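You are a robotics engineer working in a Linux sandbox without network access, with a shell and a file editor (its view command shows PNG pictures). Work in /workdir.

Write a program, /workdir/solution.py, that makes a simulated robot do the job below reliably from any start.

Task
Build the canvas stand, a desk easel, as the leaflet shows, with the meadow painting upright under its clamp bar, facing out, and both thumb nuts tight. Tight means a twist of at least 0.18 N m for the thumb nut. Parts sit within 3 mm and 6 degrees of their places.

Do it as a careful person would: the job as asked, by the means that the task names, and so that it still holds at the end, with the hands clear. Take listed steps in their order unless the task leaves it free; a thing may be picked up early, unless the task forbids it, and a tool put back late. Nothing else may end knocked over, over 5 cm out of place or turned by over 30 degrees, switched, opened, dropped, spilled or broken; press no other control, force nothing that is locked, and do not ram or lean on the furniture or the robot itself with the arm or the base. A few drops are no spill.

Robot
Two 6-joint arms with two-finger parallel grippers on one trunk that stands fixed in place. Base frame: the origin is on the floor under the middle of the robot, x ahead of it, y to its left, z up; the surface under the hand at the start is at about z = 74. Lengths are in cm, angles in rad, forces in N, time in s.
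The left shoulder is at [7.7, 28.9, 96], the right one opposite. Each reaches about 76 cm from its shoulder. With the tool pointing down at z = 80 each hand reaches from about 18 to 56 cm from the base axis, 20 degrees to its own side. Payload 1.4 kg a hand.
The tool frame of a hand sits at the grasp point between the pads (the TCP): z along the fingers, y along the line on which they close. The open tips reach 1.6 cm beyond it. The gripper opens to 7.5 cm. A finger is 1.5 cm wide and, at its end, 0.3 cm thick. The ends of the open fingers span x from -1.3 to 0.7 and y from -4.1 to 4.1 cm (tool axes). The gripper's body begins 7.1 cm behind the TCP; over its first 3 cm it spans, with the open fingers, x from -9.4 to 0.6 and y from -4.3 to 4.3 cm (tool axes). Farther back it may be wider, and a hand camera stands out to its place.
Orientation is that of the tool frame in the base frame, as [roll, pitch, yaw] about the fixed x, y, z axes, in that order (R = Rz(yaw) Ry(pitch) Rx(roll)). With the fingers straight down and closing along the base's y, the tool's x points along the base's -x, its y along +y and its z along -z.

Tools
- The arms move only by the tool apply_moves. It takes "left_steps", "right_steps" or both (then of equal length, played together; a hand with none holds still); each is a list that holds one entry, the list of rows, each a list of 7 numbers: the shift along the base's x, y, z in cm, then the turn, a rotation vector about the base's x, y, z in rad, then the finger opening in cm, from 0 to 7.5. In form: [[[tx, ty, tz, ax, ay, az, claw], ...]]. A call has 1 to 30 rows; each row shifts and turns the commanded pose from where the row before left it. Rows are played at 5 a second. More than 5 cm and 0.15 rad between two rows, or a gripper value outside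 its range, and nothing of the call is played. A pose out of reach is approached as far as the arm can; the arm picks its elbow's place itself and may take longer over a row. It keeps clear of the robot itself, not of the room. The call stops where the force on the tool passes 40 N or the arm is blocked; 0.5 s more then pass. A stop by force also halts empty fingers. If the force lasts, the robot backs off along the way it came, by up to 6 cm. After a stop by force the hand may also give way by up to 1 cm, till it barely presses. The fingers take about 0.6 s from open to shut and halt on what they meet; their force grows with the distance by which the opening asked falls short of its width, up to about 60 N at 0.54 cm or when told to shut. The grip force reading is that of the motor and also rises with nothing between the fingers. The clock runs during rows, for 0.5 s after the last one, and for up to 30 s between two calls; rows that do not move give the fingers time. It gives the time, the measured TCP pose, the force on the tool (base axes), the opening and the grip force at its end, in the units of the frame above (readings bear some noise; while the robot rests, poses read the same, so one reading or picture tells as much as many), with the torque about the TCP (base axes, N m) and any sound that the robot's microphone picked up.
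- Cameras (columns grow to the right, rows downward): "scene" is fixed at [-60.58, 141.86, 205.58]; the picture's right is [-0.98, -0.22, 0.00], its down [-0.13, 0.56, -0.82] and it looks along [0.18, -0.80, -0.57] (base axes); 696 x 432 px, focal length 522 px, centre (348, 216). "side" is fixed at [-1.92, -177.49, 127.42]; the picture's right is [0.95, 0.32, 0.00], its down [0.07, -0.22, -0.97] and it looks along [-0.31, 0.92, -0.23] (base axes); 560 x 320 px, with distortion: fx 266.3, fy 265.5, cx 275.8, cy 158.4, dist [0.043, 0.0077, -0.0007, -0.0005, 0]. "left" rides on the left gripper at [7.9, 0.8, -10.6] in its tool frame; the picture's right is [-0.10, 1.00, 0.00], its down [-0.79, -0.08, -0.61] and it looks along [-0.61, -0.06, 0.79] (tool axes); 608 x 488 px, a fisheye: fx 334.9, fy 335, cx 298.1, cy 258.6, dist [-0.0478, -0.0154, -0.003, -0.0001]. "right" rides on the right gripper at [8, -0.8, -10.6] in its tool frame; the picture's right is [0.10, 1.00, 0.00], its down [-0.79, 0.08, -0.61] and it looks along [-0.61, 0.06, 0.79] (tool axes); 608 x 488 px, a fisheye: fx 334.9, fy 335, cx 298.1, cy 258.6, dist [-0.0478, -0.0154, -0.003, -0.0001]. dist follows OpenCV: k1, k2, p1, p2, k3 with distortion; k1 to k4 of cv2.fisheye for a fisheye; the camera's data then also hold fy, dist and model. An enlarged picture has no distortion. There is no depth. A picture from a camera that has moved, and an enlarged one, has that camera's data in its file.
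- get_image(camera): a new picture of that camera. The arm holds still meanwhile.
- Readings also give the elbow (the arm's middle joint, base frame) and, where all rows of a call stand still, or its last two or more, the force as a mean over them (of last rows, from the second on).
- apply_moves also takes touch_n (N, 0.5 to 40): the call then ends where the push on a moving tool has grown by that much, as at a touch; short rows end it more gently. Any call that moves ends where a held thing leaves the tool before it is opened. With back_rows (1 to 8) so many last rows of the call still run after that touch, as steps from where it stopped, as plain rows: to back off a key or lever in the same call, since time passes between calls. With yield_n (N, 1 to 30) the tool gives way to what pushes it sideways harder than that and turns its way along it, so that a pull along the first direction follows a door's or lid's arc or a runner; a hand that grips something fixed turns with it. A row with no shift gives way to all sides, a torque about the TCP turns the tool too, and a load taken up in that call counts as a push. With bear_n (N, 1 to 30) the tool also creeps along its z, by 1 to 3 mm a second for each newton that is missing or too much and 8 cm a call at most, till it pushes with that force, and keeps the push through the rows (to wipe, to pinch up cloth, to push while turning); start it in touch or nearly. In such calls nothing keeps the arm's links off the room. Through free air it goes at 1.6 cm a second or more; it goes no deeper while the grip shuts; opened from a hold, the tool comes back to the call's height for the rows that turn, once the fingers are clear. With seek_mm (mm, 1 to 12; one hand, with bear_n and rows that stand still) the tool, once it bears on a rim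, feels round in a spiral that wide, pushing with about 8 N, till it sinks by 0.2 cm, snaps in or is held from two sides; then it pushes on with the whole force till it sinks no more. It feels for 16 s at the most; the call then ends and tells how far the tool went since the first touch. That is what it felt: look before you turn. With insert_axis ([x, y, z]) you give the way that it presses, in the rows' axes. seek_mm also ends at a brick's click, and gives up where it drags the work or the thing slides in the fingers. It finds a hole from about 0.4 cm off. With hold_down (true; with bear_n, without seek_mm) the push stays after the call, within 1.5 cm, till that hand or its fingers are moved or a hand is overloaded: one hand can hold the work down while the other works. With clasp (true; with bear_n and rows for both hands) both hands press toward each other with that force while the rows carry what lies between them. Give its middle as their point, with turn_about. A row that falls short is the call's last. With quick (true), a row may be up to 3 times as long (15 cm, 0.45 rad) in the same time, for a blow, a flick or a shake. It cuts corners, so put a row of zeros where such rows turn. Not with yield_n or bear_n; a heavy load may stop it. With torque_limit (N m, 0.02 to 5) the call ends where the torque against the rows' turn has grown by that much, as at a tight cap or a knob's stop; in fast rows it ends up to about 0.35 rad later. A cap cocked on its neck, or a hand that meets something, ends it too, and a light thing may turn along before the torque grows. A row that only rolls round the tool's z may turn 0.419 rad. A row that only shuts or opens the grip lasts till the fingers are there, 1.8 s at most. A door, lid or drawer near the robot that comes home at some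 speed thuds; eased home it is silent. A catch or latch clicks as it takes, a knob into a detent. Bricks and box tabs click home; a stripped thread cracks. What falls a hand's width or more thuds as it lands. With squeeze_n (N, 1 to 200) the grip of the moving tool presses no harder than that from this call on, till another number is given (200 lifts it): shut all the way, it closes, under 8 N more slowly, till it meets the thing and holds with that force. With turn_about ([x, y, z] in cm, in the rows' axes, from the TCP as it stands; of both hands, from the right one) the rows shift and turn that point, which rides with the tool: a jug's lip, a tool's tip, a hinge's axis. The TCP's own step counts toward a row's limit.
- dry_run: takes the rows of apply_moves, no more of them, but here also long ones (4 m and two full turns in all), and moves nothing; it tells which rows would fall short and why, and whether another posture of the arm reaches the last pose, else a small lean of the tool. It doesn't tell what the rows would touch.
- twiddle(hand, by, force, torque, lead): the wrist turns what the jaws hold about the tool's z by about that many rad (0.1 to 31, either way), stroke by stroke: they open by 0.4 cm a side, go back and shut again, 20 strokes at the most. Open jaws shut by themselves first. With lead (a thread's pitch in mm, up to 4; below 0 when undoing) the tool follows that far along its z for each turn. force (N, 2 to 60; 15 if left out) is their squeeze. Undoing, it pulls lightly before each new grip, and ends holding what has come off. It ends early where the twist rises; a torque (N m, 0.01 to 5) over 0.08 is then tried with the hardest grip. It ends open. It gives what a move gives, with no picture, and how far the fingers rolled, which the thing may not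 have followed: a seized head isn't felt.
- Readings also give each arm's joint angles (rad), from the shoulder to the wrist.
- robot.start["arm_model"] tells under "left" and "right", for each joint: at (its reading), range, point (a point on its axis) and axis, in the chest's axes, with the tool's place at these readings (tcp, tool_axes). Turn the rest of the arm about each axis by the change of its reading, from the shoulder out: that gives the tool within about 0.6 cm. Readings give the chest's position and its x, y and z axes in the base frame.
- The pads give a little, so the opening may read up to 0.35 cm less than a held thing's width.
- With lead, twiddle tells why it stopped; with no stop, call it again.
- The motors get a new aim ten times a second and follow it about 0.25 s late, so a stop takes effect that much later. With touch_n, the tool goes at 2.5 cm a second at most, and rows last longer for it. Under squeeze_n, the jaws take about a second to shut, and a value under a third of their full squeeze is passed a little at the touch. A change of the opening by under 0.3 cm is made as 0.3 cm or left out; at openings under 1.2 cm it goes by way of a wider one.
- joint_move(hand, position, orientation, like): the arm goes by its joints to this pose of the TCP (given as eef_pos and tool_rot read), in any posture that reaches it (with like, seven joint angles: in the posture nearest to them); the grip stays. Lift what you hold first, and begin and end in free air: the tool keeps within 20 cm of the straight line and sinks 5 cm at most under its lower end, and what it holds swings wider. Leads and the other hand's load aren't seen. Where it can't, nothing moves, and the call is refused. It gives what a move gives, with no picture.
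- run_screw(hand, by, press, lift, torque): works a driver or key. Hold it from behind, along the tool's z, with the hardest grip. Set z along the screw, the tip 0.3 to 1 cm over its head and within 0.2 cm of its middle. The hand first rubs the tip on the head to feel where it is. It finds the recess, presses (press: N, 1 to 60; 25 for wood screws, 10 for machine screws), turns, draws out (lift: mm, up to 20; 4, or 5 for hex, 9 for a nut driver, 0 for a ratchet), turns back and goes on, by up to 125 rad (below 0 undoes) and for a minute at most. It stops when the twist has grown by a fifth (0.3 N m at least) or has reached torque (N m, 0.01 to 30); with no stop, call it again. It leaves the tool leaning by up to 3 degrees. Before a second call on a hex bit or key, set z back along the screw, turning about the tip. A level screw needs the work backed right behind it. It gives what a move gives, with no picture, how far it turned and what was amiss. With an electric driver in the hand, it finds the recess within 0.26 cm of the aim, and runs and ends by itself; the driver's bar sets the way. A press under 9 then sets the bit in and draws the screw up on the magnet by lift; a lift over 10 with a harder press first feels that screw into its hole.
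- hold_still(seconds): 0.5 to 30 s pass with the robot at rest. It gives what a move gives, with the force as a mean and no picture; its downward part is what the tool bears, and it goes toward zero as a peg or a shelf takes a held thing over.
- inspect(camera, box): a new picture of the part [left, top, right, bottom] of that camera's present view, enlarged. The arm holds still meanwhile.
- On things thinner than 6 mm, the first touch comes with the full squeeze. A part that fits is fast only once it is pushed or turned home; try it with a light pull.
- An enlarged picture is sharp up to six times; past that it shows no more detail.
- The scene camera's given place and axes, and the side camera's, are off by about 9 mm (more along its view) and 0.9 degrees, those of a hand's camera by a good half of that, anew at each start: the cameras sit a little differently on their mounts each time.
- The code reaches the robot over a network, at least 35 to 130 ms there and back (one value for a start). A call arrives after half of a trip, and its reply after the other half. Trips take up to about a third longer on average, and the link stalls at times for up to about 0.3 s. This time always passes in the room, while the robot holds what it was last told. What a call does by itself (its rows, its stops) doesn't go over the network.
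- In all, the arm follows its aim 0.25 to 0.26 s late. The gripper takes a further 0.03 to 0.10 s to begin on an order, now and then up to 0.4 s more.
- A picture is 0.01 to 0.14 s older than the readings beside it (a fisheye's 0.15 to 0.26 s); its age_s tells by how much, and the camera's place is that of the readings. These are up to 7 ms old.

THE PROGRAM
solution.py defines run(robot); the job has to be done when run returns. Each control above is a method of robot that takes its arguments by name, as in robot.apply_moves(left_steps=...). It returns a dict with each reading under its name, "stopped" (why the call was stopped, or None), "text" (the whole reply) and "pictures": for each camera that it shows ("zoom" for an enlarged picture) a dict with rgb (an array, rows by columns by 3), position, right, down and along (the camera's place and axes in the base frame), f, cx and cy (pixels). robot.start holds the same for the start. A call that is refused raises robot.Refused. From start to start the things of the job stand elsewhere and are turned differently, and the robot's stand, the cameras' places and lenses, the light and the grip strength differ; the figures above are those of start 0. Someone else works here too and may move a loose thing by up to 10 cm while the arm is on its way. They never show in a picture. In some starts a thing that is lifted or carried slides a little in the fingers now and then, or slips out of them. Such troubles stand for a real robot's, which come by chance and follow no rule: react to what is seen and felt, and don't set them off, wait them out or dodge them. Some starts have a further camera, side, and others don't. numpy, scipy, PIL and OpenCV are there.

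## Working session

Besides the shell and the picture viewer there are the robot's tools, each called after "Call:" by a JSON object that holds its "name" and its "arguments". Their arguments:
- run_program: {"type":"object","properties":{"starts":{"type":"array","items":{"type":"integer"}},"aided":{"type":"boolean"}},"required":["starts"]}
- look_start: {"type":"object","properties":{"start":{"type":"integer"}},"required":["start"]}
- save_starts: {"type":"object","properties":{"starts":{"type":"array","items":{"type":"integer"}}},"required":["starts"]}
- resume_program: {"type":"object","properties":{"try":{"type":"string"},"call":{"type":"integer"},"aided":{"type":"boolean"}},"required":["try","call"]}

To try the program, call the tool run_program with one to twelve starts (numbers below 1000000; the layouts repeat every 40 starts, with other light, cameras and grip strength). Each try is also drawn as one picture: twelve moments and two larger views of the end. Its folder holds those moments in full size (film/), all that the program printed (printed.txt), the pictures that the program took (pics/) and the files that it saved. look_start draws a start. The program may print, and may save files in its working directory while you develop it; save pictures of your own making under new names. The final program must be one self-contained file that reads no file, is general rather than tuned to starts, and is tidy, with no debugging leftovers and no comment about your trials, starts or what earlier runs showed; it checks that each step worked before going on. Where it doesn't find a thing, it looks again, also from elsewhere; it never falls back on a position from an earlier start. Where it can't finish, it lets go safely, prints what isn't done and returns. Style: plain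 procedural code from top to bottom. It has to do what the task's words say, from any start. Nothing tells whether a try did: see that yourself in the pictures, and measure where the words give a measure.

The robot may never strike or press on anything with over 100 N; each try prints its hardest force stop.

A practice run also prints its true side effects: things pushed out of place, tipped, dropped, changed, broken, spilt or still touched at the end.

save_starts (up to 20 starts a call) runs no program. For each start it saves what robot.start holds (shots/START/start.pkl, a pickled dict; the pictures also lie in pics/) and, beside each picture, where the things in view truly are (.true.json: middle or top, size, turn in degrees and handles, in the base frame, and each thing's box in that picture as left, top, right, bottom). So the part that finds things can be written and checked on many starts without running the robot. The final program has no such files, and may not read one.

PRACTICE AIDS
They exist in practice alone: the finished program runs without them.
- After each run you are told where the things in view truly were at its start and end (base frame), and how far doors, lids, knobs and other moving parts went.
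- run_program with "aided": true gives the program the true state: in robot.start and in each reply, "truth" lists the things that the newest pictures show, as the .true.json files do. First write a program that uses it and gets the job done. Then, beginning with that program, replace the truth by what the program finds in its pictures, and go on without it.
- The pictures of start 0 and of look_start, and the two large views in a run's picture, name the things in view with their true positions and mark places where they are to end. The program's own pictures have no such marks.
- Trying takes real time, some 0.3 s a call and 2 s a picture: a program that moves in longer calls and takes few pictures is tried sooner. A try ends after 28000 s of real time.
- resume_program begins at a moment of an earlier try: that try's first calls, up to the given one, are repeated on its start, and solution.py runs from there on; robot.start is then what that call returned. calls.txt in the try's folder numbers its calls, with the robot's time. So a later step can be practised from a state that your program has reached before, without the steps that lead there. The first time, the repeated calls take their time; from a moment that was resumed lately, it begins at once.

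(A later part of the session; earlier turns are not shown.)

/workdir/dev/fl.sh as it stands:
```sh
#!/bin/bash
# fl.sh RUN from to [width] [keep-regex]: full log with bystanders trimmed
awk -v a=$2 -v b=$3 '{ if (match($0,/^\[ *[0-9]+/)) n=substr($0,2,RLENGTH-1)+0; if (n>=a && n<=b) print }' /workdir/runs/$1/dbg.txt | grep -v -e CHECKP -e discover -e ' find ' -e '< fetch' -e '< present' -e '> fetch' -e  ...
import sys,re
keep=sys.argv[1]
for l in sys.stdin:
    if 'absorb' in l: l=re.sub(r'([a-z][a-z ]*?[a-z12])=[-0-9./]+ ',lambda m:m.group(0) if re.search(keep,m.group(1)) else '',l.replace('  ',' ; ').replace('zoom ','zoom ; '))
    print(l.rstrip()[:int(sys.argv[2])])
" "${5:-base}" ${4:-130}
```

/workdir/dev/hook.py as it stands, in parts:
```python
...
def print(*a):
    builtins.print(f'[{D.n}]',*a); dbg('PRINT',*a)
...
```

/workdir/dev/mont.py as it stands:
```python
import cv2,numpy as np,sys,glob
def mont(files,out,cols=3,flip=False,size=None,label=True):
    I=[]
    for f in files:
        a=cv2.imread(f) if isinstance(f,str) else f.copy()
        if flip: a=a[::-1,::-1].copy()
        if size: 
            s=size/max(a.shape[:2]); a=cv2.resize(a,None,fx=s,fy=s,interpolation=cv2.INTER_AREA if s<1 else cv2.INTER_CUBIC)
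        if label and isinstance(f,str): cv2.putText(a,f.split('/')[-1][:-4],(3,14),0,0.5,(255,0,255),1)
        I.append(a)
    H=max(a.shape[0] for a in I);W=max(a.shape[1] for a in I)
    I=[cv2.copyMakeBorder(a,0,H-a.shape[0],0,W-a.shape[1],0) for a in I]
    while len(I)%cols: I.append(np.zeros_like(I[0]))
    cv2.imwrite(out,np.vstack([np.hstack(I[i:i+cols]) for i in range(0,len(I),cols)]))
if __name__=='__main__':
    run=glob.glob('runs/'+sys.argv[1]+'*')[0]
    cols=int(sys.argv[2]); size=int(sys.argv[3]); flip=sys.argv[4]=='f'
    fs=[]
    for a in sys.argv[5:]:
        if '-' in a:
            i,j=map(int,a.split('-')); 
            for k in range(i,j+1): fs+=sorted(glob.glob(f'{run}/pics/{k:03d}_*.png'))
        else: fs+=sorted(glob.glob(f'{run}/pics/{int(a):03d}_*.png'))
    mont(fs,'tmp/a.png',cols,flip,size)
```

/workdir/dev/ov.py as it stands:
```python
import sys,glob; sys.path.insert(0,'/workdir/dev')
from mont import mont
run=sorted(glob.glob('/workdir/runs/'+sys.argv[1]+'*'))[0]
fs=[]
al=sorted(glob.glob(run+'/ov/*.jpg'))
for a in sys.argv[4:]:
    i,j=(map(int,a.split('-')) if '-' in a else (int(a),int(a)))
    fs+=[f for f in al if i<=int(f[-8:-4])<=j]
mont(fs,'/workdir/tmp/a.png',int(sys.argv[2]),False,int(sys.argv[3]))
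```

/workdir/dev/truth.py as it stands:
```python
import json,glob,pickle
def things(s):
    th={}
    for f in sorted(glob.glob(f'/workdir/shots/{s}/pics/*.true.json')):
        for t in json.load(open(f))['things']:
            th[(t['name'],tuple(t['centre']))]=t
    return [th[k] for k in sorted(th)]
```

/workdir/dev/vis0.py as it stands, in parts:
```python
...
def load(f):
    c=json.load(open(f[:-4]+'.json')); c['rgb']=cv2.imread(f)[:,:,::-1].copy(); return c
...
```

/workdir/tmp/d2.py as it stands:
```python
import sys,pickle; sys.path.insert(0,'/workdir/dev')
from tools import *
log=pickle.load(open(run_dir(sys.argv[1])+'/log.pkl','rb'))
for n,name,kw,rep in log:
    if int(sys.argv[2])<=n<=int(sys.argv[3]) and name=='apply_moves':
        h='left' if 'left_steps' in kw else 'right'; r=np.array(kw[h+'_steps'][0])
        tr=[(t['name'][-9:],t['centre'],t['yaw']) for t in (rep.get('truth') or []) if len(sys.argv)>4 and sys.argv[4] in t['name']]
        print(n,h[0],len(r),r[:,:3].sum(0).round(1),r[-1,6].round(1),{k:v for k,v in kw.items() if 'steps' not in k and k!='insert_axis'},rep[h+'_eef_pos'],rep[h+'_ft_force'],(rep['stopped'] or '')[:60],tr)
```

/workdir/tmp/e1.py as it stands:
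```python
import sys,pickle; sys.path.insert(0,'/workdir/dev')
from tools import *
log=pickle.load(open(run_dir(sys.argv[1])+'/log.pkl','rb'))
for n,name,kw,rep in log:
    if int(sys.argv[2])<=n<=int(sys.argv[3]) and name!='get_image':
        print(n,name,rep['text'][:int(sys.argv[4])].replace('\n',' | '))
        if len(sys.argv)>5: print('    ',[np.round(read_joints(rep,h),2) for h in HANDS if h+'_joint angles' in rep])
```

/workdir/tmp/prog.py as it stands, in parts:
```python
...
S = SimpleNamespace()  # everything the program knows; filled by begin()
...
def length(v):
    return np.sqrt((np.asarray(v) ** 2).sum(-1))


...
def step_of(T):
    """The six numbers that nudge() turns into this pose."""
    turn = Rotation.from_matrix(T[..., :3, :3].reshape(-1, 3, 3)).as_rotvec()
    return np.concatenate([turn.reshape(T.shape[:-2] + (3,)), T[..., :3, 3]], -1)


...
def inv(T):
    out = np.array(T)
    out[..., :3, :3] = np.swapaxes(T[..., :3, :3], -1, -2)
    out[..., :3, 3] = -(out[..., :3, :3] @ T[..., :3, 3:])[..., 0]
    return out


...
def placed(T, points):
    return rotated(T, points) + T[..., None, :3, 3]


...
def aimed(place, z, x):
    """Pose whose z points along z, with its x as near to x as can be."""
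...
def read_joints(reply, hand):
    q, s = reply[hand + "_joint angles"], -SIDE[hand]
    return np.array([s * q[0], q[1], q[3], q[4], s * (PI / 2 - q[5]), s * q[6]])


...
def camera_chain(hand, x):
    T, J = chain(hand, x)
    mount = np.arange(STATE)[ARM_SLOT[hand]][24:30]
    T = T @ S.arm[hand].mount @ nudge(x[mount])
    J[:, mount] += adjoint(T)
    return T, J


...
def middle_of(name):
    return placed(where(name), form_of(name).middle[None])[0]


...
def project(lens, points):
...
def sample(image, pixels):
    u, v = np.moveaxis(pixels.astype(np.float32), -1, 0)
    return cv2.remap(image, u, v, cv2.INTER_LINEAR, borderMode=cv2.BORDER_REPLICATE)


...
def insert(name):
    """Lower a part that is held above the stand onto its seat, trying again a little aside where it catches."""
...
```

Call:
{"name": "run_program", "arguments": {"starts": [14,25,35,54,65,15,24,8], "aided": true}}

```text
start 14: the program ran to its end; ended at 120 s after 46 calls; force stops 1, the hardest at 40 N; side effects: none; picture: runs/031_start14/film.png
truly, at the start (base frame, cm): easel base middle [51.2, -4.4, 77.2], turned -90.0 degrees; easel upright middle [43.8, 11.7, 74.6], turned -94.0 degrees; easel upright middle [41.4, 18.6, 74.6], turned -82.0 degrees; easel ledge middle [46.9, 44.3, 75.0], turned 151.0 degrees; back rail middle [35.9, -16.4, 74.9], turned -98.0 degrees; clamp bar middle [50.6, -27.4, 75.0], turned 180.0 degrees; head rail middle [45.5, -46.0, 74.6], turned -158.0 degrees; poppy meadow painting middle [69.5, -23.1, 81.3], turned -88.0 degrees; small brush cup middle [38.4, 32.4, 76.1], turned -20.0 degrees; thumb nut middle [69.5, -1.2, 74.7], turned -109.0 degrees; thumb nut middle [30.8, 5.3, 74.7], turned 15.0 degrees; canvas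 rest middle [69.5, -23.1, 75.4], turned -88.0 degrees
truly, at the end (base frame, cm): easel base middle [51.1, -4.4, 77.2], turned -90.0 degrees; easel upright middle [43.8, 11.7, 74.6], turned -94.0 degrees; easel upright middle [41.4, 18.6, 74.6], turned -82.0 degrees; easel ledge middle [46.9, 44.3, 75.0], turned 151.0 degrees; back rail middle [35.9, -16.4, 74.9], turned -98.0 degrees; clamp bar middle [50.6, -27.4, 75.0], turned 180.0 degrees; head rail middle [45.5, -46.0, 74.6], turned -158.0 degrees; poppy meadow painting middle [69.5, -23.1, 81.3], turned -88.0 degrees; small brush cup middle [38.4, 32.4, 76.1], turned -20.0 degrees; thumb nut middle [67.7, -0.1, 74.7], turned -121.0 degrees; thumb nut middle [30.8, 5.3, 74.7], turned 15.0 degrees; canvas rest middle [69.5, -23.1, 75.4], turned -88.0 degrees; leaflet middle [76.8, 27.1, 87.3], turned -100.0 degrees
calls 46 clock 120.0 real 168

start 25: the program ran to its end; ended at 174 s after 63 calls; force stops 0; side effects: none; picture: runs/031_start25/film.png
truly, at the start (base frame, cm): easel base middle [47.1, -2.7, 77.2], turned -91.0 degrees; easel upright middle [47.5, 13.8, 74.6], turned -91.0 degrees; easel upright middle [43.8, 18.8, 74.6], turned -85.0 degrees; easel ledge middle [41.7, 31.9, 75.0], turned 27.0 degrees; back rail middle [32.0, -36.8, 74.9], turned -153.0 degrees; clamp bar middle [41.9, -22.0, 75.0], turned 10.0 degrees; head rail middle [26.9, -16.9, 74.6], turned 84.0 degrees; poppy meadow painting middle [61.3, -23.8, 81.3], turned -93.0 degrees; small brush cup middle [36.1, 44.5, 76.1], turned 19.0 degrees; thumb nut middle [32.6, 10.0, 74.7], turned 107.0 degrees; thumb nut middle [69.3, -1.1, 74.7], turned -2.0 degrees; canvas rest middle [61.3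, -23.8, 75.4], turned -93.0 degrees
truly, at the end (base frame, cm): easel base middle [47.1, -2.7, 77.2], turned -91.0 degrees; easel upright middle [47.5, 13.8, 74.6], turned -91.0 degrees; easel upright middle [43.8, 18.8, 74.6], turned -85.0 degrees; easel ledge middle [41.7, 31.9, 75.0], turned 27.0 degrees; back rail middle [32.0, -36.8, 74.9], turned -153.0 degrees; clamp bar middle [41.9, -22.0, 75.0], turned 10.0 degrees; head rail middle [26.9, -16.9, 74.6], turned 84.0 degrees; poppy meadow painting middle [61.3, -23.8, 81.3], turned -93.0 degrees; small brush cup middle [36.1, 44.5, 76.1], turned 19.0 degrees; thumb nut middle [32.6, 10.0, 74.7], turned 107.0 degrees; thumb nut middle [62.9, 6.8, 75.3], turned 134.0 degrees; leaflet middle [74.0, 29.8, 87.3], turned -89.0 degrees; canvas rest middle [61.3, -23.8, 75.4], turned -93.0 degrees
calls 63 clock 174.1 real 227

start 35: the program ran to its end; ended at 102 s after 39 calls; force stops 0; side effects: none; picture: runs/031_start35/film.png
truly, at the start (base frame, cm): easel base middle [49.7, 5.1, 77.2], turned -93.0 degrees; easel upright middle [48.5, 21.9, 74.6], turned -90.0 degrees; easel upright middle [46.2, 25.8, 74.6], turned -92.0 degrees; easel ledge middle [41.0, 38.9, 75.0], turned 27.0 degrees; back rail middle [32.3, 8.3, 74.9], turned 108.0 degrees; clamp bar middle [47.7, -41.8, 75.0], turned -67.0 degrees; head rail middle [38.9, -12.3, 74.6], turned -13.0 degrees; poppy meadow painting middle [54.8, -21.0, 81.3], turned -106.0 degrees; small brush cup middle [37.8, 52.8, 76.1], turned -123.0 degrees; thumb nut middle [31.6, -4.5, 74.7], turned 110.0 degrees; thumb nut middle [72.0, -6.1, 74.7], turned -106.0 degrees; canvas rest middle [54.8, -21.0, 75.4], turned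 -106.0 degrees; leaflet middle [74.8, 25.6, 87.3], turned -98.0 degrees
truly, at the end (base frame, cm): easel base middle [49.7, 5.1, 77.2], turned -93.0 degrees; easel upright middle [48.5, 21.9, 74.6], turned -90.0 degrees; easel upright middle [46.2, 25.8, 74.6], turned -92.0 degrees; easel ledge middle [41.0, 38.9, 75.0], turned 27.0 degrees; back rail middle [32.3, 8.3, 74.9], turned 108.0 degrees; clamp bar middle [47.7, -41.8, 75.0], turned -67.0 degrees; head rail middle [38.9, -12.3, 74.6], turned -13.0 degrees; poppy meadow painting middle [54.8, -21.0, 81.3], turned -106.0 degrees; small brush cup middle [37.8, 52.8, 76.1], turned -123.0 degrees; thumb nut middle [31.6, -4.5, 74.7], turned 110.0 degrees; thumb nut middle [72.0, -6.1, 74.7], turned -106.0 degrees; canvas rest middle [54.8, -21.0, 75.4], turned -106.0 degrees; leaflet middle [74.8, 25.6, 87.3], turned -98.0 degrees
calls 39 clock 102.3 real 161

start 54: the program ran to its end; ended at 193 s after 73 calls; force stops 0; side effects: none; picture: runs/031_start54/film.png
truly, at the start (base frame, cm): easel base middle [51.2, -4.4, 77.2], turned -90.0 degrees; easel upright middle [43.8, 11.7, 74.6], turned -94.0 degrees; easel upright middle [41.4, 18.6, 74.6], turned -82.0 degrees; easel ledge middle [46.9, 44.3, 75.0], turned 151.0 degrees; back rail middle [35.9, -16.4, 74.9], turned -98.0 degrees; clamp bar middle [50.6, -27.4, 75.0], turned 180.0 degrees; head rail middle [45.5, -46.0, 74.6], turned -158.0 degrees; poppy meadow painting middle [69.5, -23.1, 81.3], turned -88.0 degrees; small brush cup middle [38.4, 32.4, 76.1], turned -20.0 degrees; thumb nut middle [69.5, -1.2, 74.7], turned -109.0 degrees; thumb nut middle [30.8, 5.3, 74.7], turned 15.0 degrees
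truly, at the end (base frame, cm): easel base middle [50.2, -3.9, 77.2], turned -86.0 degrees; easel upright middle [43.8, 11.7, 74.6], turned -94.0 degrees; easel upright middle [41.4, 18.6, 74.6], turned -82.0 degrees; easel ledge middle [46.9, 44.3, 75.0], turned 151.0 degrees; back rail middle [35.9, -16.4, 74.9], turned -98.0 degrees; clamp bar middle [50.6, -27.4, 75.0], turned 180.0 degrees; head rail middle [45.5, -46.0, 74.6], turned -158.0 degrees; poppy meadow painting middle [69.5, -23.1, 81.3], turned -88.0 degrees; small brush cup middle [38.4, 32.4, 76.1], turned -20.0 degrees; thumb nut middle [54.8, 18.8, 75.3], turned -57.0 degrees; thumb nut middle [30.8, 5.3, 74.7], turned 15.0 degrees; leaflet middle [76.8, 27.1, 87.3], turned -100.0 degrees; canvas rest middle [69.5, -23.1, 75.4], turned -88.0 degrees
calls 73 clock 193.2 real 248

start 65: the program ran to its end; ended at 215 s after 84 calls; force stops 0; side effects: none; picture: runs/031_start65/film.png
truly, at the start (base frame, cm): easel base middle [47.1, -2.7, 77.2], turned -91.0 degrees; easel upright middle [47.5, 13.8, 74.6], turned -91.0 degrees; easel upright middle [43.8, 18.8, 74.6], turned -85.0 degrees; easel ledge middle [41.7, 31.9, 75.0], turned 27.0 degrees; back rail middle [32.0, -36.8, 74.9], turned -153.0 degrees; clamp bar middle [41.9, -22.0, 75.0], turned 10.0 degrees; head rail middle [26.9, -16.9, 74.6], turned 84.0 degrees; poppy meadow painting middle [61.3, -23.8, 81.3], turned -93.0 degrees; small brush cup middle [36.1, 44.5, 76.1], turned 19.0 degrees; thumb nut middle [32.6, 10.0, 74.7], turned 107.0 degrees; thumb nut middle [69.3, -1.1, 74.7], turned -2.0 degrees; canvas rest middle [61.3, -23.8, 75.4], turned -93.0 degrees; leaflet middle [74.0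, 29.8, 87.3], turned -89.0 degrees
truly, at the end (base frame, cm): easel base middle [46.6, -2.7, 77.2], turned -89.0 degrees; easel upright middle [47.5, 13.8, 74.6], turned -91.0 degrees; easel upright middle [43.8, 18.8, 74.6], turned -85.0 degrees; easel ledge middle [41.7, 31.9, 75.0], turned 27.0 degrees; back rail middle [32.0, -36.8, 74.9], turned -153.0 degrees; clamp bar middle [41.9, -22.0, 75.0], turned 10.0 degrees; head rail middle [26.9, -16.9, 74.6], turned 84.0 degrees; poppy meadow painting middle [61.3, -23.8, 81.3], turned -93.0 degrees; small brush cup middle [36.1, 44.5, 76.1], turned 19.0 degrees; thumb nut middle [32.6, 10.0, 74.7], turned 107.0 degrees; thumb nut middle [65.5, 4.1, 75.3], turned -45.0 degrees; leaflet middle [74.0, 29.8, 87.3], turned -89.0 degrees; canvas rest middle [61.3, -23.8, 75.4], turned -93.0 degrees
calls 84 clock 214.8 real 269

start 15: the program ran to its end; ended at 129 s after 50 calls; force stops 0; side effects: none; picture: runs/031_start15/film.png
truly, at the start (base frame, cm): easel base middle [69.0, 0.8, 77.2], turned -178.0 degrees; easel upright middle [55.7, 15.1, 74.6], turned -103.0 degrees; easel upright middle [58.9, 21.7, 74.6], turned -88.0 degrees; easel ledge middle [55.5, 41.9, 75.0], turned 132.0 degrees; back rail middle [50.9, -14.0, 74.9], turned 16.0 degrees; clamp bar middle [52.0, -24.0, 75.0], turned 5.0 degrees; head rail middle [51.7, -41.1, 74.6], turned 112.0 degrees; poppy meadow painting middle [66.8, -20.5, 81.3], turned -77.0 degrees; small brush cup middle [49.1, 27.4, 76.1], turned -129.0 degrees; thumb nut middle [47.1, -2.0, 74.7], turned 38.0 degrees; thumb nut middle [47.0, -7.1, 74.7], turned -71.0 degrees
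truly, at the end (base frame, cm): easel base middle [61.6, 1.0, 77.2], turned -165.0 degrees; easel upright middle [55.7, 15.1, 74.6], turned -103.0 degrees; easel upright middle [58.9, 21.7, 74.6], turned -88.0 degrees; easel ledge middle [55.5, 41.9, 75.0], turned 132.0 degrees; back rail middle [50.9, -14.0, 74.9], turned 16.0 degrees; clamp bar middle [52.0, -24.0, 75.0], turned 5.0 degrees; head rail middle [51.7, -41.1, 74.6], turned 112.0 degrees; poppy meadow painting middle [66.8, -20.5, 81.3], turned -77.0 degrees; small brush cup middle [49.1, 27.4, 76.1], turned -129.0 degrees; thumb nut middle [47.1, -2.0, 74.7], turned 38.0 degrees; thumb nut middle [47.0, -7.1, 74.7], turned -71.0 degrees; canvas rest middle [66.8, -20.5, 75.4], turned -77.0 degrees
calls 50 clock 129.2 real 177

start 24: the program ran to its end; ended at 120 s after 48 calls; force stops 0; side effects: none; picture: runs/031_start24/film.png
truly, at the start (base frame, cm): easel base middle [44.8, -8.2, 77.2], turned -99.0 degrees; easel upright middle [44.6, 7.2, 74.6], turned -87.0 degrees; easel upright middle [43.7, 16.6, 74.6], turned -91.0 degrees; easel ledge middle [35.3, 29.8, 75.0], turned 130.0 degrees; back rail middle [27.2, -14.8, 74.9], turned 61.0 degrees; clamp bar middle [38.6, -39.6, 75.0], turned -51.0 degrees; head rail middle [65.2, -24.6, 74.6], turned -59.0 degrees; poppy meadow painting middle [54.0, -34.7, 81.3], turned -88.0 degrees; small brush cup middle [49.5, 30.4, 76.1], turned 176.0 degrees; thumb nut middle [28.7, -2.9, 74.7], turned -86.0 degrees; thumb nut middle [67.2, -8.4, 74.7], turned 151.0 degrees; canvas rest middle [54.0, -34.7, 75.4], turned -88.0 degrees; leaflet middle [72.0, 18.3, 87.3], turned -81.0 degrees
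truly, at the end (base frame, cm): easel base middle [44.8, -8.2, 77.2], turned -99.0 degrees; easel upright middle [44.6, 7.2, 74.6], turned -87.0 degrees; easel upright middle [43.7, 16.6, 74.6], turned -91.0 degrees; easel ledge middle [35.3, 29.8, 75.0], turned 130.0 degrees; back rail middle [27.2, -14.8, 74.9], turned 61.0 degrees; clamp bar middle [38.6, -39.6, 75.0], turned -51.0 degrees; head rail middle [60.7, -26.9, 74.6], turned -45.0 degrees; poppy meadow painting middle [54.0, -34.7, 81.3], turned -88.0 degrees; small brush cup middle [49.5, 30.4, 76.1], turned 176.0 degrees; thumb nut middle [28.7, -2.9, 74.7], turned -86.0 degrees; thumb nut middle [67.2, -8.4, 74.7], turned 151.0 degrees; canvas rest middle [54.0, -34.7, 75.4], turned -88.0 degrees; leaflet middle [72.0, 18.3, 87.3], turned -81.0 degrees
calls 48 clock 120.1 real 166

start 8: the program ran to its end; ended at 220 s after 93 calls; force stops 0; side effects: none; picture: runs/031_start8/film.png
truly, at the start (base frame, cm): easel base middle [52.0, 4.2, 77.2], turned -155.0 degrees; easel upright middle [48.1, 21.2, 74.6], turned -83.0 degrees; easel upright middle [44.3, 27.8, 74.6], turned -89.0 degrees; easel ledge middle [65.0, 39.6, 75.0], turned 87.0 degrees; back rail middle [38.2, -11.4, 74.9], turned 2.0 degrees; clamp bar middle [40.8, -19.5, 75.0], turned 4.0 degrees; head rail middle [39.1, -31.7, 74.6], turned 41.0 degrees; poppy meadow painting middle [57.8, -25.1, 81.3], turned -100.0 degrees; small brush cup middle [57.1, 41.6, 76.1], turned -93.0 degrees; thumb nut middle [34.8, 2.4, 74.7], turned 146.0 degrees; thumb nut middle [30.9, -3.0, 74.7], turned -163.0 degrees; canvas rest middle [57.8, -25.1, 75.4], turned -100.0 degrees
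truly, at the end (base frame, cm): easel base middle [52.0, 4.2, 77.2], turned -155.0 degrees; easel upright middle [48.1, 21.2, 74.6], turned -83.0 degrees; easel upright middle [44.3, 27.8, 74.6], turned -89.0 degrees; easel ledge middle [68.1, 18.8, 75.0], turned 83.0 degrees; back rail middle [38.2, -11.4, 74.9], turned 2.0 degrees; clamp bar middle [40.8, -19.5, 75.0], turned 4.0 degrees; head rail middle [39.1, -31.7, 74.6], turned 41.0 degrees; poppy meadow painting middle [57.8, -25.1, 81.3], turned -100.0 degrees; small brush cup middle [57.1, 41.6, 76.1], turned -93.0 degrees; thumb nut middle [34.8, 2.4, 74.7], turned 146.0 degrees; thumb nut middle [30.9, -3.0, 74.7], turned -163.0 degrees; leaflet middle [85.5, 28.5, 87.3], turned -91.0 degrees
calls 93 clock 219.8 real 260
```

```bash
cd /workdir && grep -E "PLAN|PRINT|STOPPED" runs/031_*/dbg.txt | cut -c6-220; python3 tmp/g1.py | grep 031
```

```text
031_start14/dbg.txt:[  32   83.4] PLAN nut 2 3.867633844280788 right [69.2  -1.91 76.71] [0.51 0.62 0.6 ] [-4.69 -3.47  0.  ] [70.25 -1.23 74.67]
031_start14/dbg.txt:[  40  109.5] STOPPED apply_moves stopped in row 25 (right hand): the force on the tool passed its limit at 40 N (the readings are from after the stop); the commanded pose is now the measured one
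031_start15/dbg.txt:[  32   82.9] PLAN base 2.951994716098144 left [61.22  7.65 77.51] [0.64 0.3  0.7 ] [-7.42 -1.85  0.  ] [70.42  2.72 77.2 ]
031_start24/dbg.txt:[  32   84.5] PLAN head rail 1.1399319438143911 right [ 65.29 -20.7   76.63] [0.55 0.48 0.68] [-3.76 -1.55  0.  ] [ 65.51 -24.13  74.57]
031_start25/dbg.txt:[  32   87.3] PLAN nut 2 2.769835437521397 right [71.07 -3.55 76.24] [ 0.31 -0.7   0.65] [-5.28  7.41  0.  ] [69.99 -1.27 74.68]
031_start25/dbg.txt:[  49  129.7] PLAN nut 2 2.922575763978112 left [64.91  7.66 76.93] [ 0.43 -0.47  0.77] [-3.34 -1.69  0.  ] [65.62  6.88 74.7 ]
031_start35/dbg.txt:[  32   85.7] PLAN nut 2 2.5821488288157957 right [73.72 -9.48 76.32] [ 0.31 -0.63  0.71] [-2.47  5.33  0.  ] [72.73 -7.17 74.68]
031_start54/dbg.txt:[  32   87.3] PLAN nut 2 3.640473427926944 right [71.02 -3.46 76.23] [ 0.27 -0.71  0.65] [-5.22  6.24  0.  ] [70.23 -1.07 74.67]
031_start54/dbg.txt:[  49  128.8] PLAN nut 2 3.566649184571054 left [67.76  5.22 76.83] [ 0.69 -0.34  0.64] [-3.71 -1.4   0.  ] [68.85  4.62 74.7 ]
031_start65/dbg.txt:[  32   88.0] PLAN nut 1 2.9944768251702425 right [70.9  -2.95 76.22] [ 0.29 -0.71  0.64] [-6.45  8.05  0.  ] [70.03 -0.59 74.68]
031_start65/dbg.txt:[  50  131.8] PLAN nut 1 2.967825501459179 left [66.77  7.22 76.83] [ 0.4  -0.59  0.7 ] [-3.22 -1.94  0.  ] [67.58  6.43 74.7 ]
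031_start65/dbg.txt:[  67  180.1] PLAN nut 1 3.0081155069222296 left [66.83  7.34 76.81] [ 0.36 -0.63  0.69] [-3.52 -2.    0.  ] [67.74  6.65 74.7 ]
031_start8/dbg.txt:[  32   79.2] PLAN ledge 7.863318895171847 left [64.96 51.28 76.87] [ 0.24 -0.56  0.8 ] [  0.45 -18.83   0.  ] [65.27 40.19 75.  ]
031_start8/dbg.txt:[  50  119.9] PLAN ledge 9.457723429856705 left [61.34 20.8  76.97] [ 0.55 -0.24  0.8 ] [ 2.7  -4.47  0.  ] [63.71 26.75 75.02]
031_start8/dbg.txt:[  65  154.4] PLAN ledge 7.473408959492115 left [64.11 36.79 76.98] [ 0.4  -0.39  0.83] [ 1.49 -6.06  0.  ] [64.55 25.26 75.03]
031_start8/dbg.txt:[  81  190.5] PLAN ledge 7.349118707547297 left [60.89 21.04 77.01] [ 0.29 -0.36  0.89] [ 3.03 -0.02  0.  ] [65.26 19.5  75.04]
031_start14 32 nut 2 r down in tool axes [0.51 0.68 0.52] hand [-2.6 -1.3  0.1] thing [69.6 -1.5 75.1] [-1.9  1.4 -0.4] 2
031_start15 32 base l down in tool axes [0.66 0.38 0.65] hand [-7.4 -1.9 -0.6] thing [69.   0.8 77.2] [-4.4 -0.6  0. ] 7
031_start24 32 head rail r down in tool axes [0.55 0.51 0.66] hand [-3.5 -1.5 -0.3] thing [ 65.2 -24.7  74.6] [-3.  -1.4  0. ] 2
031_start25 32 nut 2 r down in tool axes [ 0.32 -0.7   0.63] hand [-5.   7.6 -0.2] thing [69.3 -1.1 74.7] [-4.   7.3  0. ] 2
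031_start25 49 nut 2 l down in tool axes [ 0.46 -0.48  0.75] hand [-3.3 -2.  -1.4] thing [65.   7.  74.7] [-2.1 -0.2  0.6] 2
031_start54 32 nut 2 r down in tool axes [ 0.3  -0.72  0.62] hand [-4.4  6.2  0.2] thing [69.5 -1.2 74.7] [-1.1  5.6  0. ] 2
031_start54 49 nut 2 l down in tool axes [ 0.71 -0.36  0.6 ] hand [-3.8 -1.6 -0.1] thing [68.6  4.4 74.7] [-3.  -1.3  0.6] 2
031_start65 32 nut 1 r down in tool axes [ 0.29 -0.73  0.61] hand [-6.2  8.4 -0.3] thing [69.3 -1.1 74.7] [-2.3  7.1  0. ] 2
031_start65 50 nut 1 l down in tool axes [ 0.43 -0.62  0.65] hand [-3.  -2.  -1.5] thing [67.2  5.9 74.8] [ 0.   0.2 -0.1] 2
031_start65 67 nut 1 l down in tool axes [ 0.41 -0.65  0.64] hand [-2.9 -2.4 -0.7] thing [67.2  6.1 74.7] [-1.7 -2.   0.6] 2
031_start8 32 ledge l down in tool axes [ 0.25 -0.59  0.77] hand [  0.9 -13.3  -0.1] thing [65.  39.6 75.1] [ -0.9 -12.7   0. ] 2
031_start8 50 ledge l down in tool axes [ 0.57 -0.24  0.78] hand [ 2.6 -3.7  0.1] thing [63.9 26.1 75. ] [ 0.5 -1.4  0. ] 2
031_start8 65 ledge l down in tool axes [ 0.4  -0.39  0.83] hand [ 1.8 -5.7  0.2] thing [64.4 24.7 75. ] [ 0.9 -5.3  0.1] 2
031_start8 81 ledge l down in tool axes [ 0.3  -0.34  0.89] hand [ 3.2 -0.   0. ] thing [65.2 19.  75. ] [ 2.8 -0.2  0. ] 2
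```

```bash
cd /workdir && bash dev/fl.sh 031_start35 32 40 170 'nut'; python3 tmp/d2.py 031_start14 36 44 'base' | cut -c1-230; python3 tmp/e1.py 031_start14 40 40 600; python3 dev/ov.py 031_start35 3 500 32-39
```

```text
[ ; 32 ;  85.7] absorb right ; nut 1=0.77/0.17 nut 2=0.79/0.32 1.0s
[  32   85.7] < survey   136.2s
[  32   85.7] PLAN nut 2 2.5821488288157957 right [73.72 -9.48 76.32] [ 0.31 -0.63  0.71] [-2.47  5.33  0.  ] [72.73 -7.17 74.68]
[  32   85.7] > drag nut 2 right
[  34   92.5]   claw right 2.50 -> 2.52 0.1
[ ; 36 ;  97.1] absorb right ; nut 2=0.00/0.00 1.0s
[  36   97.1] < drag nut 2 right  11.2s
[  36   97.1] > view
[  37   99.8]   claw right 7.50 -> 7.45 0.1
[ ; 39 ; 102.3] absorb right ; nut 2=0.73/0.13 0.9s
[  39  102.3] < view   5.8s
37 r 1 [0. 0. 0.] 0.0 {'squeeze_n': 200} [68.92, -1.43, 81.03] [1.2, 1.9, 0.6]  [('asel base', [51.2, -4.4, 77.2], -90.0)]
38 r 10 [-0.  -0.2 -3.7] 0.0 {} [68.86, -1.58, 77.33] [-4.4, -2.2, 1.5]  [('asel base', [51.2, -4.4, 77.2], -90.0)]
39 r 15 [-0.7 -0.5  0. ] 0.0 {'bear_n': 2} [69.4, -2.09, 76.46] [1.6, 0.0, 3.9]  [('asel base', [51.2, -4.4, 77.2], -90.0)]
40 r 27 [-3.6 -2.7 -0. ] 0.0 {'bear_n': 2} [66.79, -3.41, 76.56] [-0.6, 0.1, 0.8] stopped in row 25 (right hand): the force on the tool passed [('asel base', [51.1, -4.4, 77.2], -90.0)]
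41 r 9 [-0.  -0.   5.5] 0.0 {} [66.61, -3.58, 81.37] [2.3, -0.2, -2.1]  [('asel base', [51.1, -4.4, 77.2], -90.0)]
42 r 1 [0. 0. 0.] 2.5 {'squeeze_n': 200} [66.53, -3.66, 81.33] [4.7, 2.1, -0.6]  [('asel base', [51.1, -4.4, 77.2], -90.0)]
44 l 1 [0. 0. 0.] 7.5 {'squeeze_n': 200} [21.56, 39.44, 105.09] [0.4, 0.1, 0.1]  [('asel base', [51.1, -4.4, 77.2], -90.0)]
40 apply_moves clock: 109.5 | left_eef_pos: [21.56, 39.44, 105.09] | left_tool_rot: [-3.133, 0.474, -2.597] | left_ft_force: [0.6, 0.3, 0.6] | left_wrist_torque: [-0.03, 0.03, 0.01] | left_grip_width: 7.5 | left_grasp_force: 0.1 | left_joint angles: [-0.557, -0.559, 0.0, 1.958, 1.267, 1.557, -0.012] | left_elbow: [-4.21, 23.68, 118.41] | right_eef_pos: [66.79, -3.41, 76.56] | right_tool_rot: [-2.142, 0.536, -1.431] | right_ft_force: [-0.6, 0.1, 0.8] | right_wrist_torque: [0.03, -0.06, 0.0] | right_grip_width: 0.0 | right_grasp_force: 0.1 | right_joint angles: [0.469, 1.194, 0.0, 1.295, -0.433, 1.581, -0.951] | right_elbow: [29.68, -17.99, 
```

View /workdir/tmp/a.png

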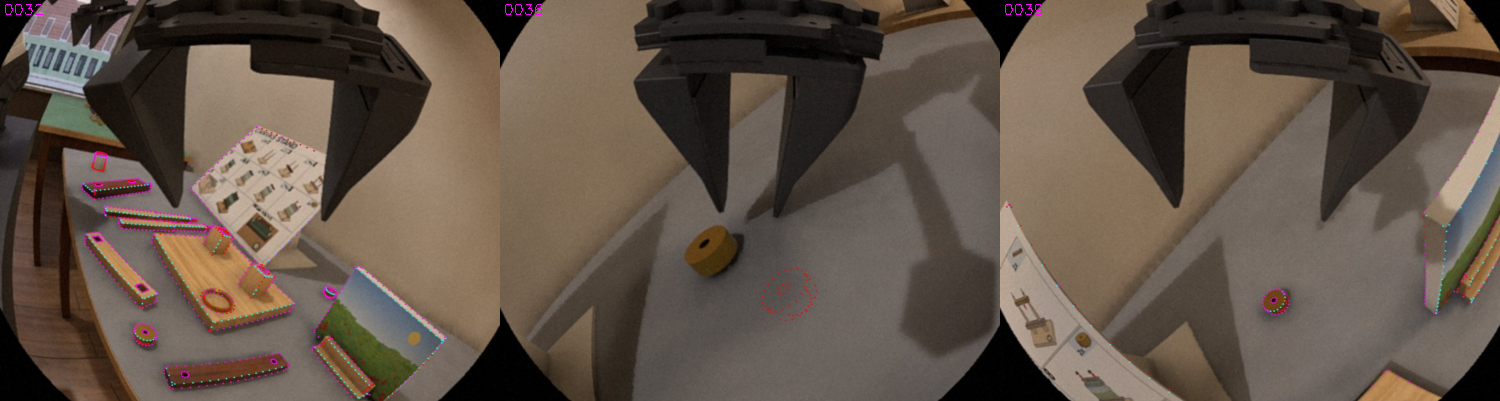

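```bash
cd /workdir && python3 tmp/e1.py 031_start35 35 38 1400 | sed 's/left_[a-z_ ]*: [^|]*| //g' | cut -c1-900; python3 tmp/e1.py 031_start14 40 40 1800 | sed 's/left_[a-z_ ]*: [^|]*| //g' | cut -c300-1200
```

```text
35 apply_moves clock: 97.1 | right_eef_pos: [72.99, -8.29, 82.29] | right_tool_rot: [2.307, 0.297, 2.011] | right_ft_force: [-7.9, -2.8, 1.6] | right_mean force: [-8.06, -2.52, 3.5] | right_wrist_torque: [0.03, -0.03, 0.02] | right_grip_width: 2.52 | right_grasp_force: 0.0 | right_joint angles: [0.271, 1.335, 0.0, 0.6, 0.335, 1.641, 1.237] | right_elbow: [32.7, -22.61, 102.2] | right joints allow a turn about the tool's z of: [0.698, -0.175] | chest position: [0.01, 0.01, 96.0] | chest axes: [[1.0, 0.0, 0.0], [0.0, 1.0, 0.0], [0.0, 0.0, 1.0]]
37 apply_moves clock: 99.8 | right_eef_pos: [72.72, -8.39, 81.66] | right_tool_rot: [2.321, 0.295, 2.01] | right_ft_force: [8.4, 2.0, -1.1] | right_mean force: [0.53, 0.35, -0.49] | right_wrist_torque: [0.0, 0.05, 0.0] | right_grip_width: 7.45 | right_grasp_force: 0.1 | right_joint angles: [0.271, 1.333, 0.0, 0.62, 0.33, 1.642, 1.239] | right_elbow: [32.6, -22.61, 102.2] | right joints allow a turn about the tool's z of: [0.698, -0.175] | chest position: [0.01, 0.01, 96.0] | chest axes: [[1.0, 0.0, 0.0], [0.0, 1.0, 0.0], [0.0, 0.0, 1.0]]
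38 apply_moves clock: 102.3 | right_eef_pos: [64.94, -8.75, 93.51] | right_tool_rot: [2.48, 0.136, 2.147] | right_ft_force: [4.5, 1.6, 1.4] | right_mean force: [4.26, 1.37, 0.7] | right_wrist_torque: [0.01, -0.04, -0.03] | right_grip_width: 7.45 | right_grasp_force: 0.0 | right_joint angles: [0.255, 0.969, 0.0, 0.763, 0.74, 1.478, 1.236] | right_elbow: [29.01, -24.0, 110.9] | right joints allow a turn about the tool's z of: [0.698, -0.524] | chest position: [0.01, 0.01, 96.0] | chest axes: [[1.0, 0.0, 0.0], [0.0, 1.0, 0.0], [0.0, 0.0, 1.0]]
0.951] | right_elbow: [29.68, -17.99, 105.71] | right joints allow a turn about the tool's z of: [2.967, -1.047] | chest position: [-0.0, 0.0, 96.0] | chest axes: [[1.0, 0.0, 0.0], [0.0, 1.0, 0.0], [0.0, 0.0, 1.0]] | stops so far: 1, the hardest at 40 N | stopped in row 25 (right hand): the force on the tool passed its limit at 40 N (the readings are from after the stop); the commanded pose is now the measured one
```

```bash
cd /workdir && awk '/\[ *3[3-9] /' runs/031_start35/dbg.txt | grep -v CHECK | cut -c1-200; cat > tmp/g4.py <<'EOF'
import sys,pickle; sys.path.insert(0,'/workdir/dev')
from tools import *
import inspect
for n in (32,36,39):
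    hand,lens,st,a,k=pickle.load(open(f'/workdir/runs/031_start35/st/{n:04d}.pkl','rb')); vars(S).update(st)
    C=aimed(lens['position'],lens['along'],lens['right']); C2=camera_chain(hand,S.x)[0]
    print(n,lens.get('age_s'),'read cam',C[:3,3],'belief cam',C2[:3,3],np.degrees(step_of(inv(C)@C2)[:3]))
    print('   true nut by read cam',project(lens,placed(inv(C),np.array([[72,-6.1,74.7]]))),'belief',project(lens,placed(inv(C2),middle_of('nut 2')[None])),middle_of('nut 2'),S.arm[hand].joints)
EOF
python3 tmp/g4.py; python3 - <<'EOF'
import pickle,numpy as np
np.set_printoptions(precision=2,suppress=True,linewidth=200)
log=pickle.load(open('/workdir/runs/031_start35/log.pkl','rb'))
for n,name,kw,rep in log:
    if n==35: print(np.array(kw['right_steps'][0])[-10:]); print(len(kw['right_steps'][0]))
    if 33<=n<=37: print(n,name,rep.get('clock'),rep.get('right_eef_pos'),rep['text'][:300] if name!='apply_moves' else '')
EOF
```

```text
[  34   92.5]   claw right 2.50 -> 2.52 0.1
[  36   97.1] absorb right  nut 2=0.00/0.00 1.0s
[  36   97.1]   discover nut 2 False  nut 2:(0.7,-1.1,-0.0)
[  36   97.1] < drag nut 2 right  11.2s
[  36   97.1] > find nut 2
[  36   97.1] > view 
[  37   99.8]   claw right 7.50 -> 7.45 0.1
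[  39  102.3] absorb right  leaflet=0.12/0.10 base=0.75/0.12 painting=0.81/0.13 rest=0.82/0.13 nut 2=0.73/0.13 0.9s
[  39  102.3] < view   5.8s
[  39  102.3] < find nut 2  5.8s
[  39  102.3] > find cup
[  39  102.3] < find cup  0.0s
32 0.22 read cam [ 18.06 -20.7   99.92] belief cam [ 19.821 -22.296  99.907] [ 5.313  1.424 -3.93 ]
   true nut by read cam [[200.534 107.07 ]] belief [[208.261 130.067]] [72.754 -7.105 74.683] [ 0.881 -0.508  2.379  0.468 -0.314 -0.059]
36 0.217 read cam [61.36 -3.35 86.19] belief cam [62.355 -4.332 84.047] [ 0.562 -2.911 -5.55 ]
   true nut by read cam [[204.475 108.258]] belief [[253.645 127.316]] [72.732 -7.168 74.679] [ 0.271  1.335  0.6    0.335 -0.07   1.237]
39 0.223 read cam [ 54.1   -5.25 100.25] belief cam [55.085 -6.012 98.571] [ 0.536 -3.339 -4.6  ]
   true nut by read cam [[235.8   110.913]] belief [[269.954 118.335]] [72.732 -7.168 74.679] [0.255 0.969 0.763 0.74  0.093 1.236]
33 apply_moves 91.5 [27.93, -11.87, 98.32] 
34 apply_moves 92.5 [28.03, -11.85, 98.33] 
[[ 3.09 -0.19 -1.64  0.07  0.02 -0.08  2.5 ]
 [ 2.93 -0.48 -1.85  0.07  0.02 -0.08  2.5 ]
 [ 2.74 -0.77 -2.04  0.07  0.02 -0.08  2.5 ]
 [ 2.52 -1.04 -2.2   0.07  0.01 -0.08  2.5 ]
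 [ 2.27 -1.29 -2.33  0.07  0.01 -0.08  2.5 ]
 [ 1.98 -1.53 -2.45  0.07  0.01 -0.08  2.5 ]
 [ 1.04 -1.02 -1.51  0.04  0.01 -0.05  2.5 ]
 [ 0.48 -0.54 -0.77  0.02  0.   -0.02  2.5 ]
 [ 0.    0.    0.    0.    0.    0.    2.5 ]
 [ 0.    0.    0.    0.    0.    0.    2.5 ]]
20
35 apply_moves 97.1 [72.99, -8.29, 82.29] 
36 get_image None None taken
37 apply_moves 99.8 [72.72, -8.39, 81.66] 
```

```bash
cd /workdir && cat > tmp/g5.py <<'EOF'
import sys,pickle; sys.path.insert(0,'/workdir/dev')
from tools import *
ims=[]
for n in (36,39):
    hand,lens,st,a,k=pickle.load(open(f'/workdir/runs/031_start35/st/{n:04d}.pkl','rb')); vars(S).update(st)
    C=camera_chain(hand,S.x)[0]
    x,y=np.meshgrid(np.arange(95,55,-0.08),np.arange(20,-25,-0.08),indexing='ij')
    px=project(lens,placed(inv(C),np.stack([x,y,74+0*x],-1).reshape(-1,3))).reshape(*x.shape,2)
    ims.append(sample(lens['rgb'],px)[:,:,::-1])
cv2.imwrite('/workdir/tmp/b.png',np.clip(np.hstack(ims)*1.6,0,255).astype(np.uint8))
EOF
python3 tmp/g5.py
```

```text
(no output)
```

View /workdir/tmp/b.png

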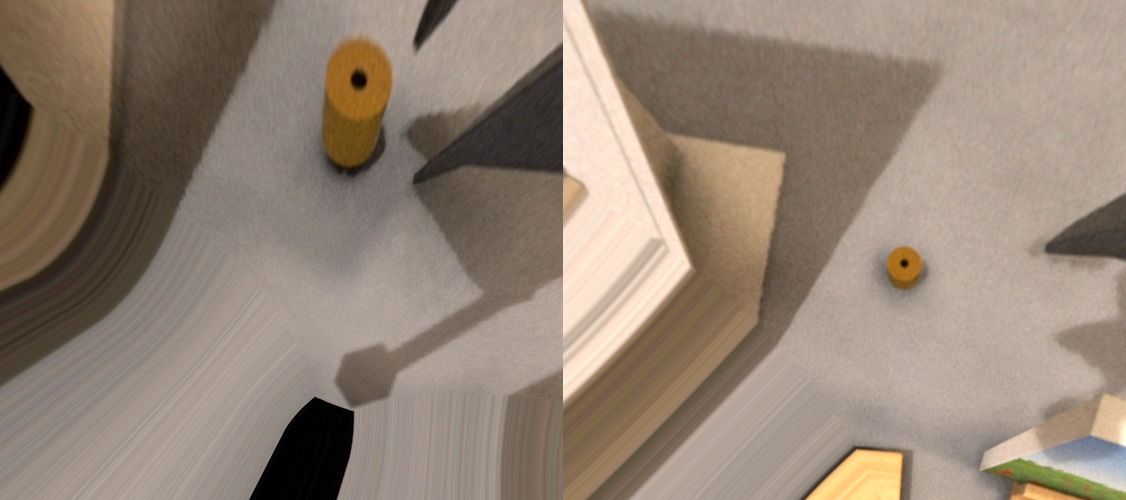

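```bash
cd /workdir && cat > tmp/g6.py <<'EOF'
import sys,pickle,re,glob; sys.path.insert(0,'/workdir/dev')
from tools import *
rows=[]
for r in sorted(glob.glob('/workdir/runs/027*')+glob.glob('/workdir/runs/03*')):
    if not os.path.exists(r+'/log.pkl'): continue
    log=[l for l in pickle.load(open(r+'/log.pkl','rb')) if l[1] in('apply_moves','hold_still')]
    for (n,nm,kw,rep),(n2,nm2,kw2,rep2) in zip(log,log[1:]):
        if nm!='apply_moves' or 'bear_n' in kw: continue
        h='left' if 'left_steps' in kw else 'right'; st=np.array(kw[h+'_steps'][0])
        if len(st)<6 or np.abs(st[-1,:6]).max()>0: continue
        if h+'_steps' in kw2 and (np.abs(np.array(kw2[h+'_steps'][0])[:,:6]).max()>0 or kw2[h+'_steps'][0][0][6]==0): continue
        d=np.array(rep2[h+'_eef_pos'])-rep[h+'_eef_pos']; q=read_joints(rep,h); dq=read_joints(rep2,h)-q
        rows.append((os.path.basename(r),n,length(d),d,q,dq,length(st[-5,:3])))
d=np.array([r[2] for r in rows]); print(len(d),np.percentile(d,[50,75,90,97,99,100]))
el=np.array([r[4][2] for r in rows])
for lo,hi in ((0,.6),(.6,.8),(.8,1),(1,1.3),(1.3,1.8),(1.8,3.2)):
    m=(el>=lo)&(el<hi); print(lo,hi,m.sum(),np.percentile(d[m],[50,90,100]) if m.any() else '')
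for r in sorted(rows,key=lambda r:-r[2])[:14]: print(r[0],r[1],r[3].round(2),r[4].round(2),r[5].round(3),round(r[6],1))
EOF
python3 tmp/g6.py
```

```text
940 [0.024 0.059 0.119 0.18  0.423 3.273]
0 0.6 7 [0.022 0.1   0.209]
0.6 0.8 33 [0.032 0.083 0.693]
0.8 1 37 [0.041 0.144 2.199]
1 1.3 161 [0.059 0.149 0.251]
1.3 1.8 244 [0.03  0.119 1.818]
1.8 3.2 458 [0.022 0.081 3.273]
027_start7 215 [-0.35 -2.37  2.23] [-0.76  0.02  1.83  0.34  0.11 -0.28] [-0.009 -0.007 -0.013 -0.075 -0.083 -0.044] 0.7
027_start1 994 [1.52 1.55 0.35] [ 0.83  1.    0.92  1.33 -0.03 -1.68] [-0.002 -0.007 -0.006 -0.082 -0.002  0.   ] 0.7
027_start14 369 [-0.25 -1.41  1.12] [-0.94  0.09  1.64  0.68  0.04  0.3 ] [-0.002 -0.008 -0.005 -0.046 -0.05  -0.012] 0.7
027_start1 320 [ 0.81 -1.27 -1.  ] [ 0.64  0.18  2.06 -0.72  0.62 -1.66] [-0.034 -0.009  0.007  0.054  0.014 -0.029] 1.0
027_start1 814 [-0.78 -0.9  -0.32] [-0.78  0.46  1.68  0.99  0.08  1.01] [-0.011  0.     0.    -0.003 -0.052 -0.003] 2.7
027_start14 207 [-0.43  0.85 -0.6 ] [-0.93  0.09  1.62  0.68  0.04  0.28] [0.    0.    0.    0.045 0.007 0.016] 2.6
027_start1 325 [ 0.23 -0.95 -0.47] [ 0.53  0.07  2.19 -0.68  0.7  -1.67] [-0.028 -0.009  0.007  0.029  0.031 -0.036] 0.7
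031_start35 35 [-0.27 -0.1  -0.63] [ 0.27  1.34  0.6   0.34 -0.07  1.24] [ 0.    -0.002  0.02  -0.005 -0.001  0.002] 3.5
027_start14 210 [-0.22 -0.55 -0.16] [ 0.74 -0.28  2.1   0.75 -0.27  0.26] [-0.002  0.     0.     0.023 -0.012  0.   ] 1.6
027_start1 993 [-0.11 -0.43  0.11] [-0.34  1.05  0.91  1.13  0.04 -1.  ] [-0.002  0.    -0.003  0.003 -0.018 -0.018] 0.7
027_start3 400 [ 0.09 -0.34  0.11] [ 0.4   0.66  0.91  1.42 -0.34  1.72] [ 0.     0.    -0.004  0.003 -0.019  0.002] 2.2
027_start1 326 [ 0.08 -0.3   0.15] [-0.72  0.04  1.94  0.38 -0.06  0.39] [ 0.001  0.     0.    -0.012 -0.014  0.   ] 2.4
027_start1 774 [0.   0.   0.26] [ 0.95  0.66  1.51  0.99 -0.01 -0.74] [ 0.    -0.007 -0.002  0.003  0.     0.   ] 0.7
027_start4 445 [0.12 0.01 0.23] [0.12 0.14 1.61 1.13 0.08 1.92] [ 0.     0.003 -0.01   0.006  0.     0.   ] 0.0
```

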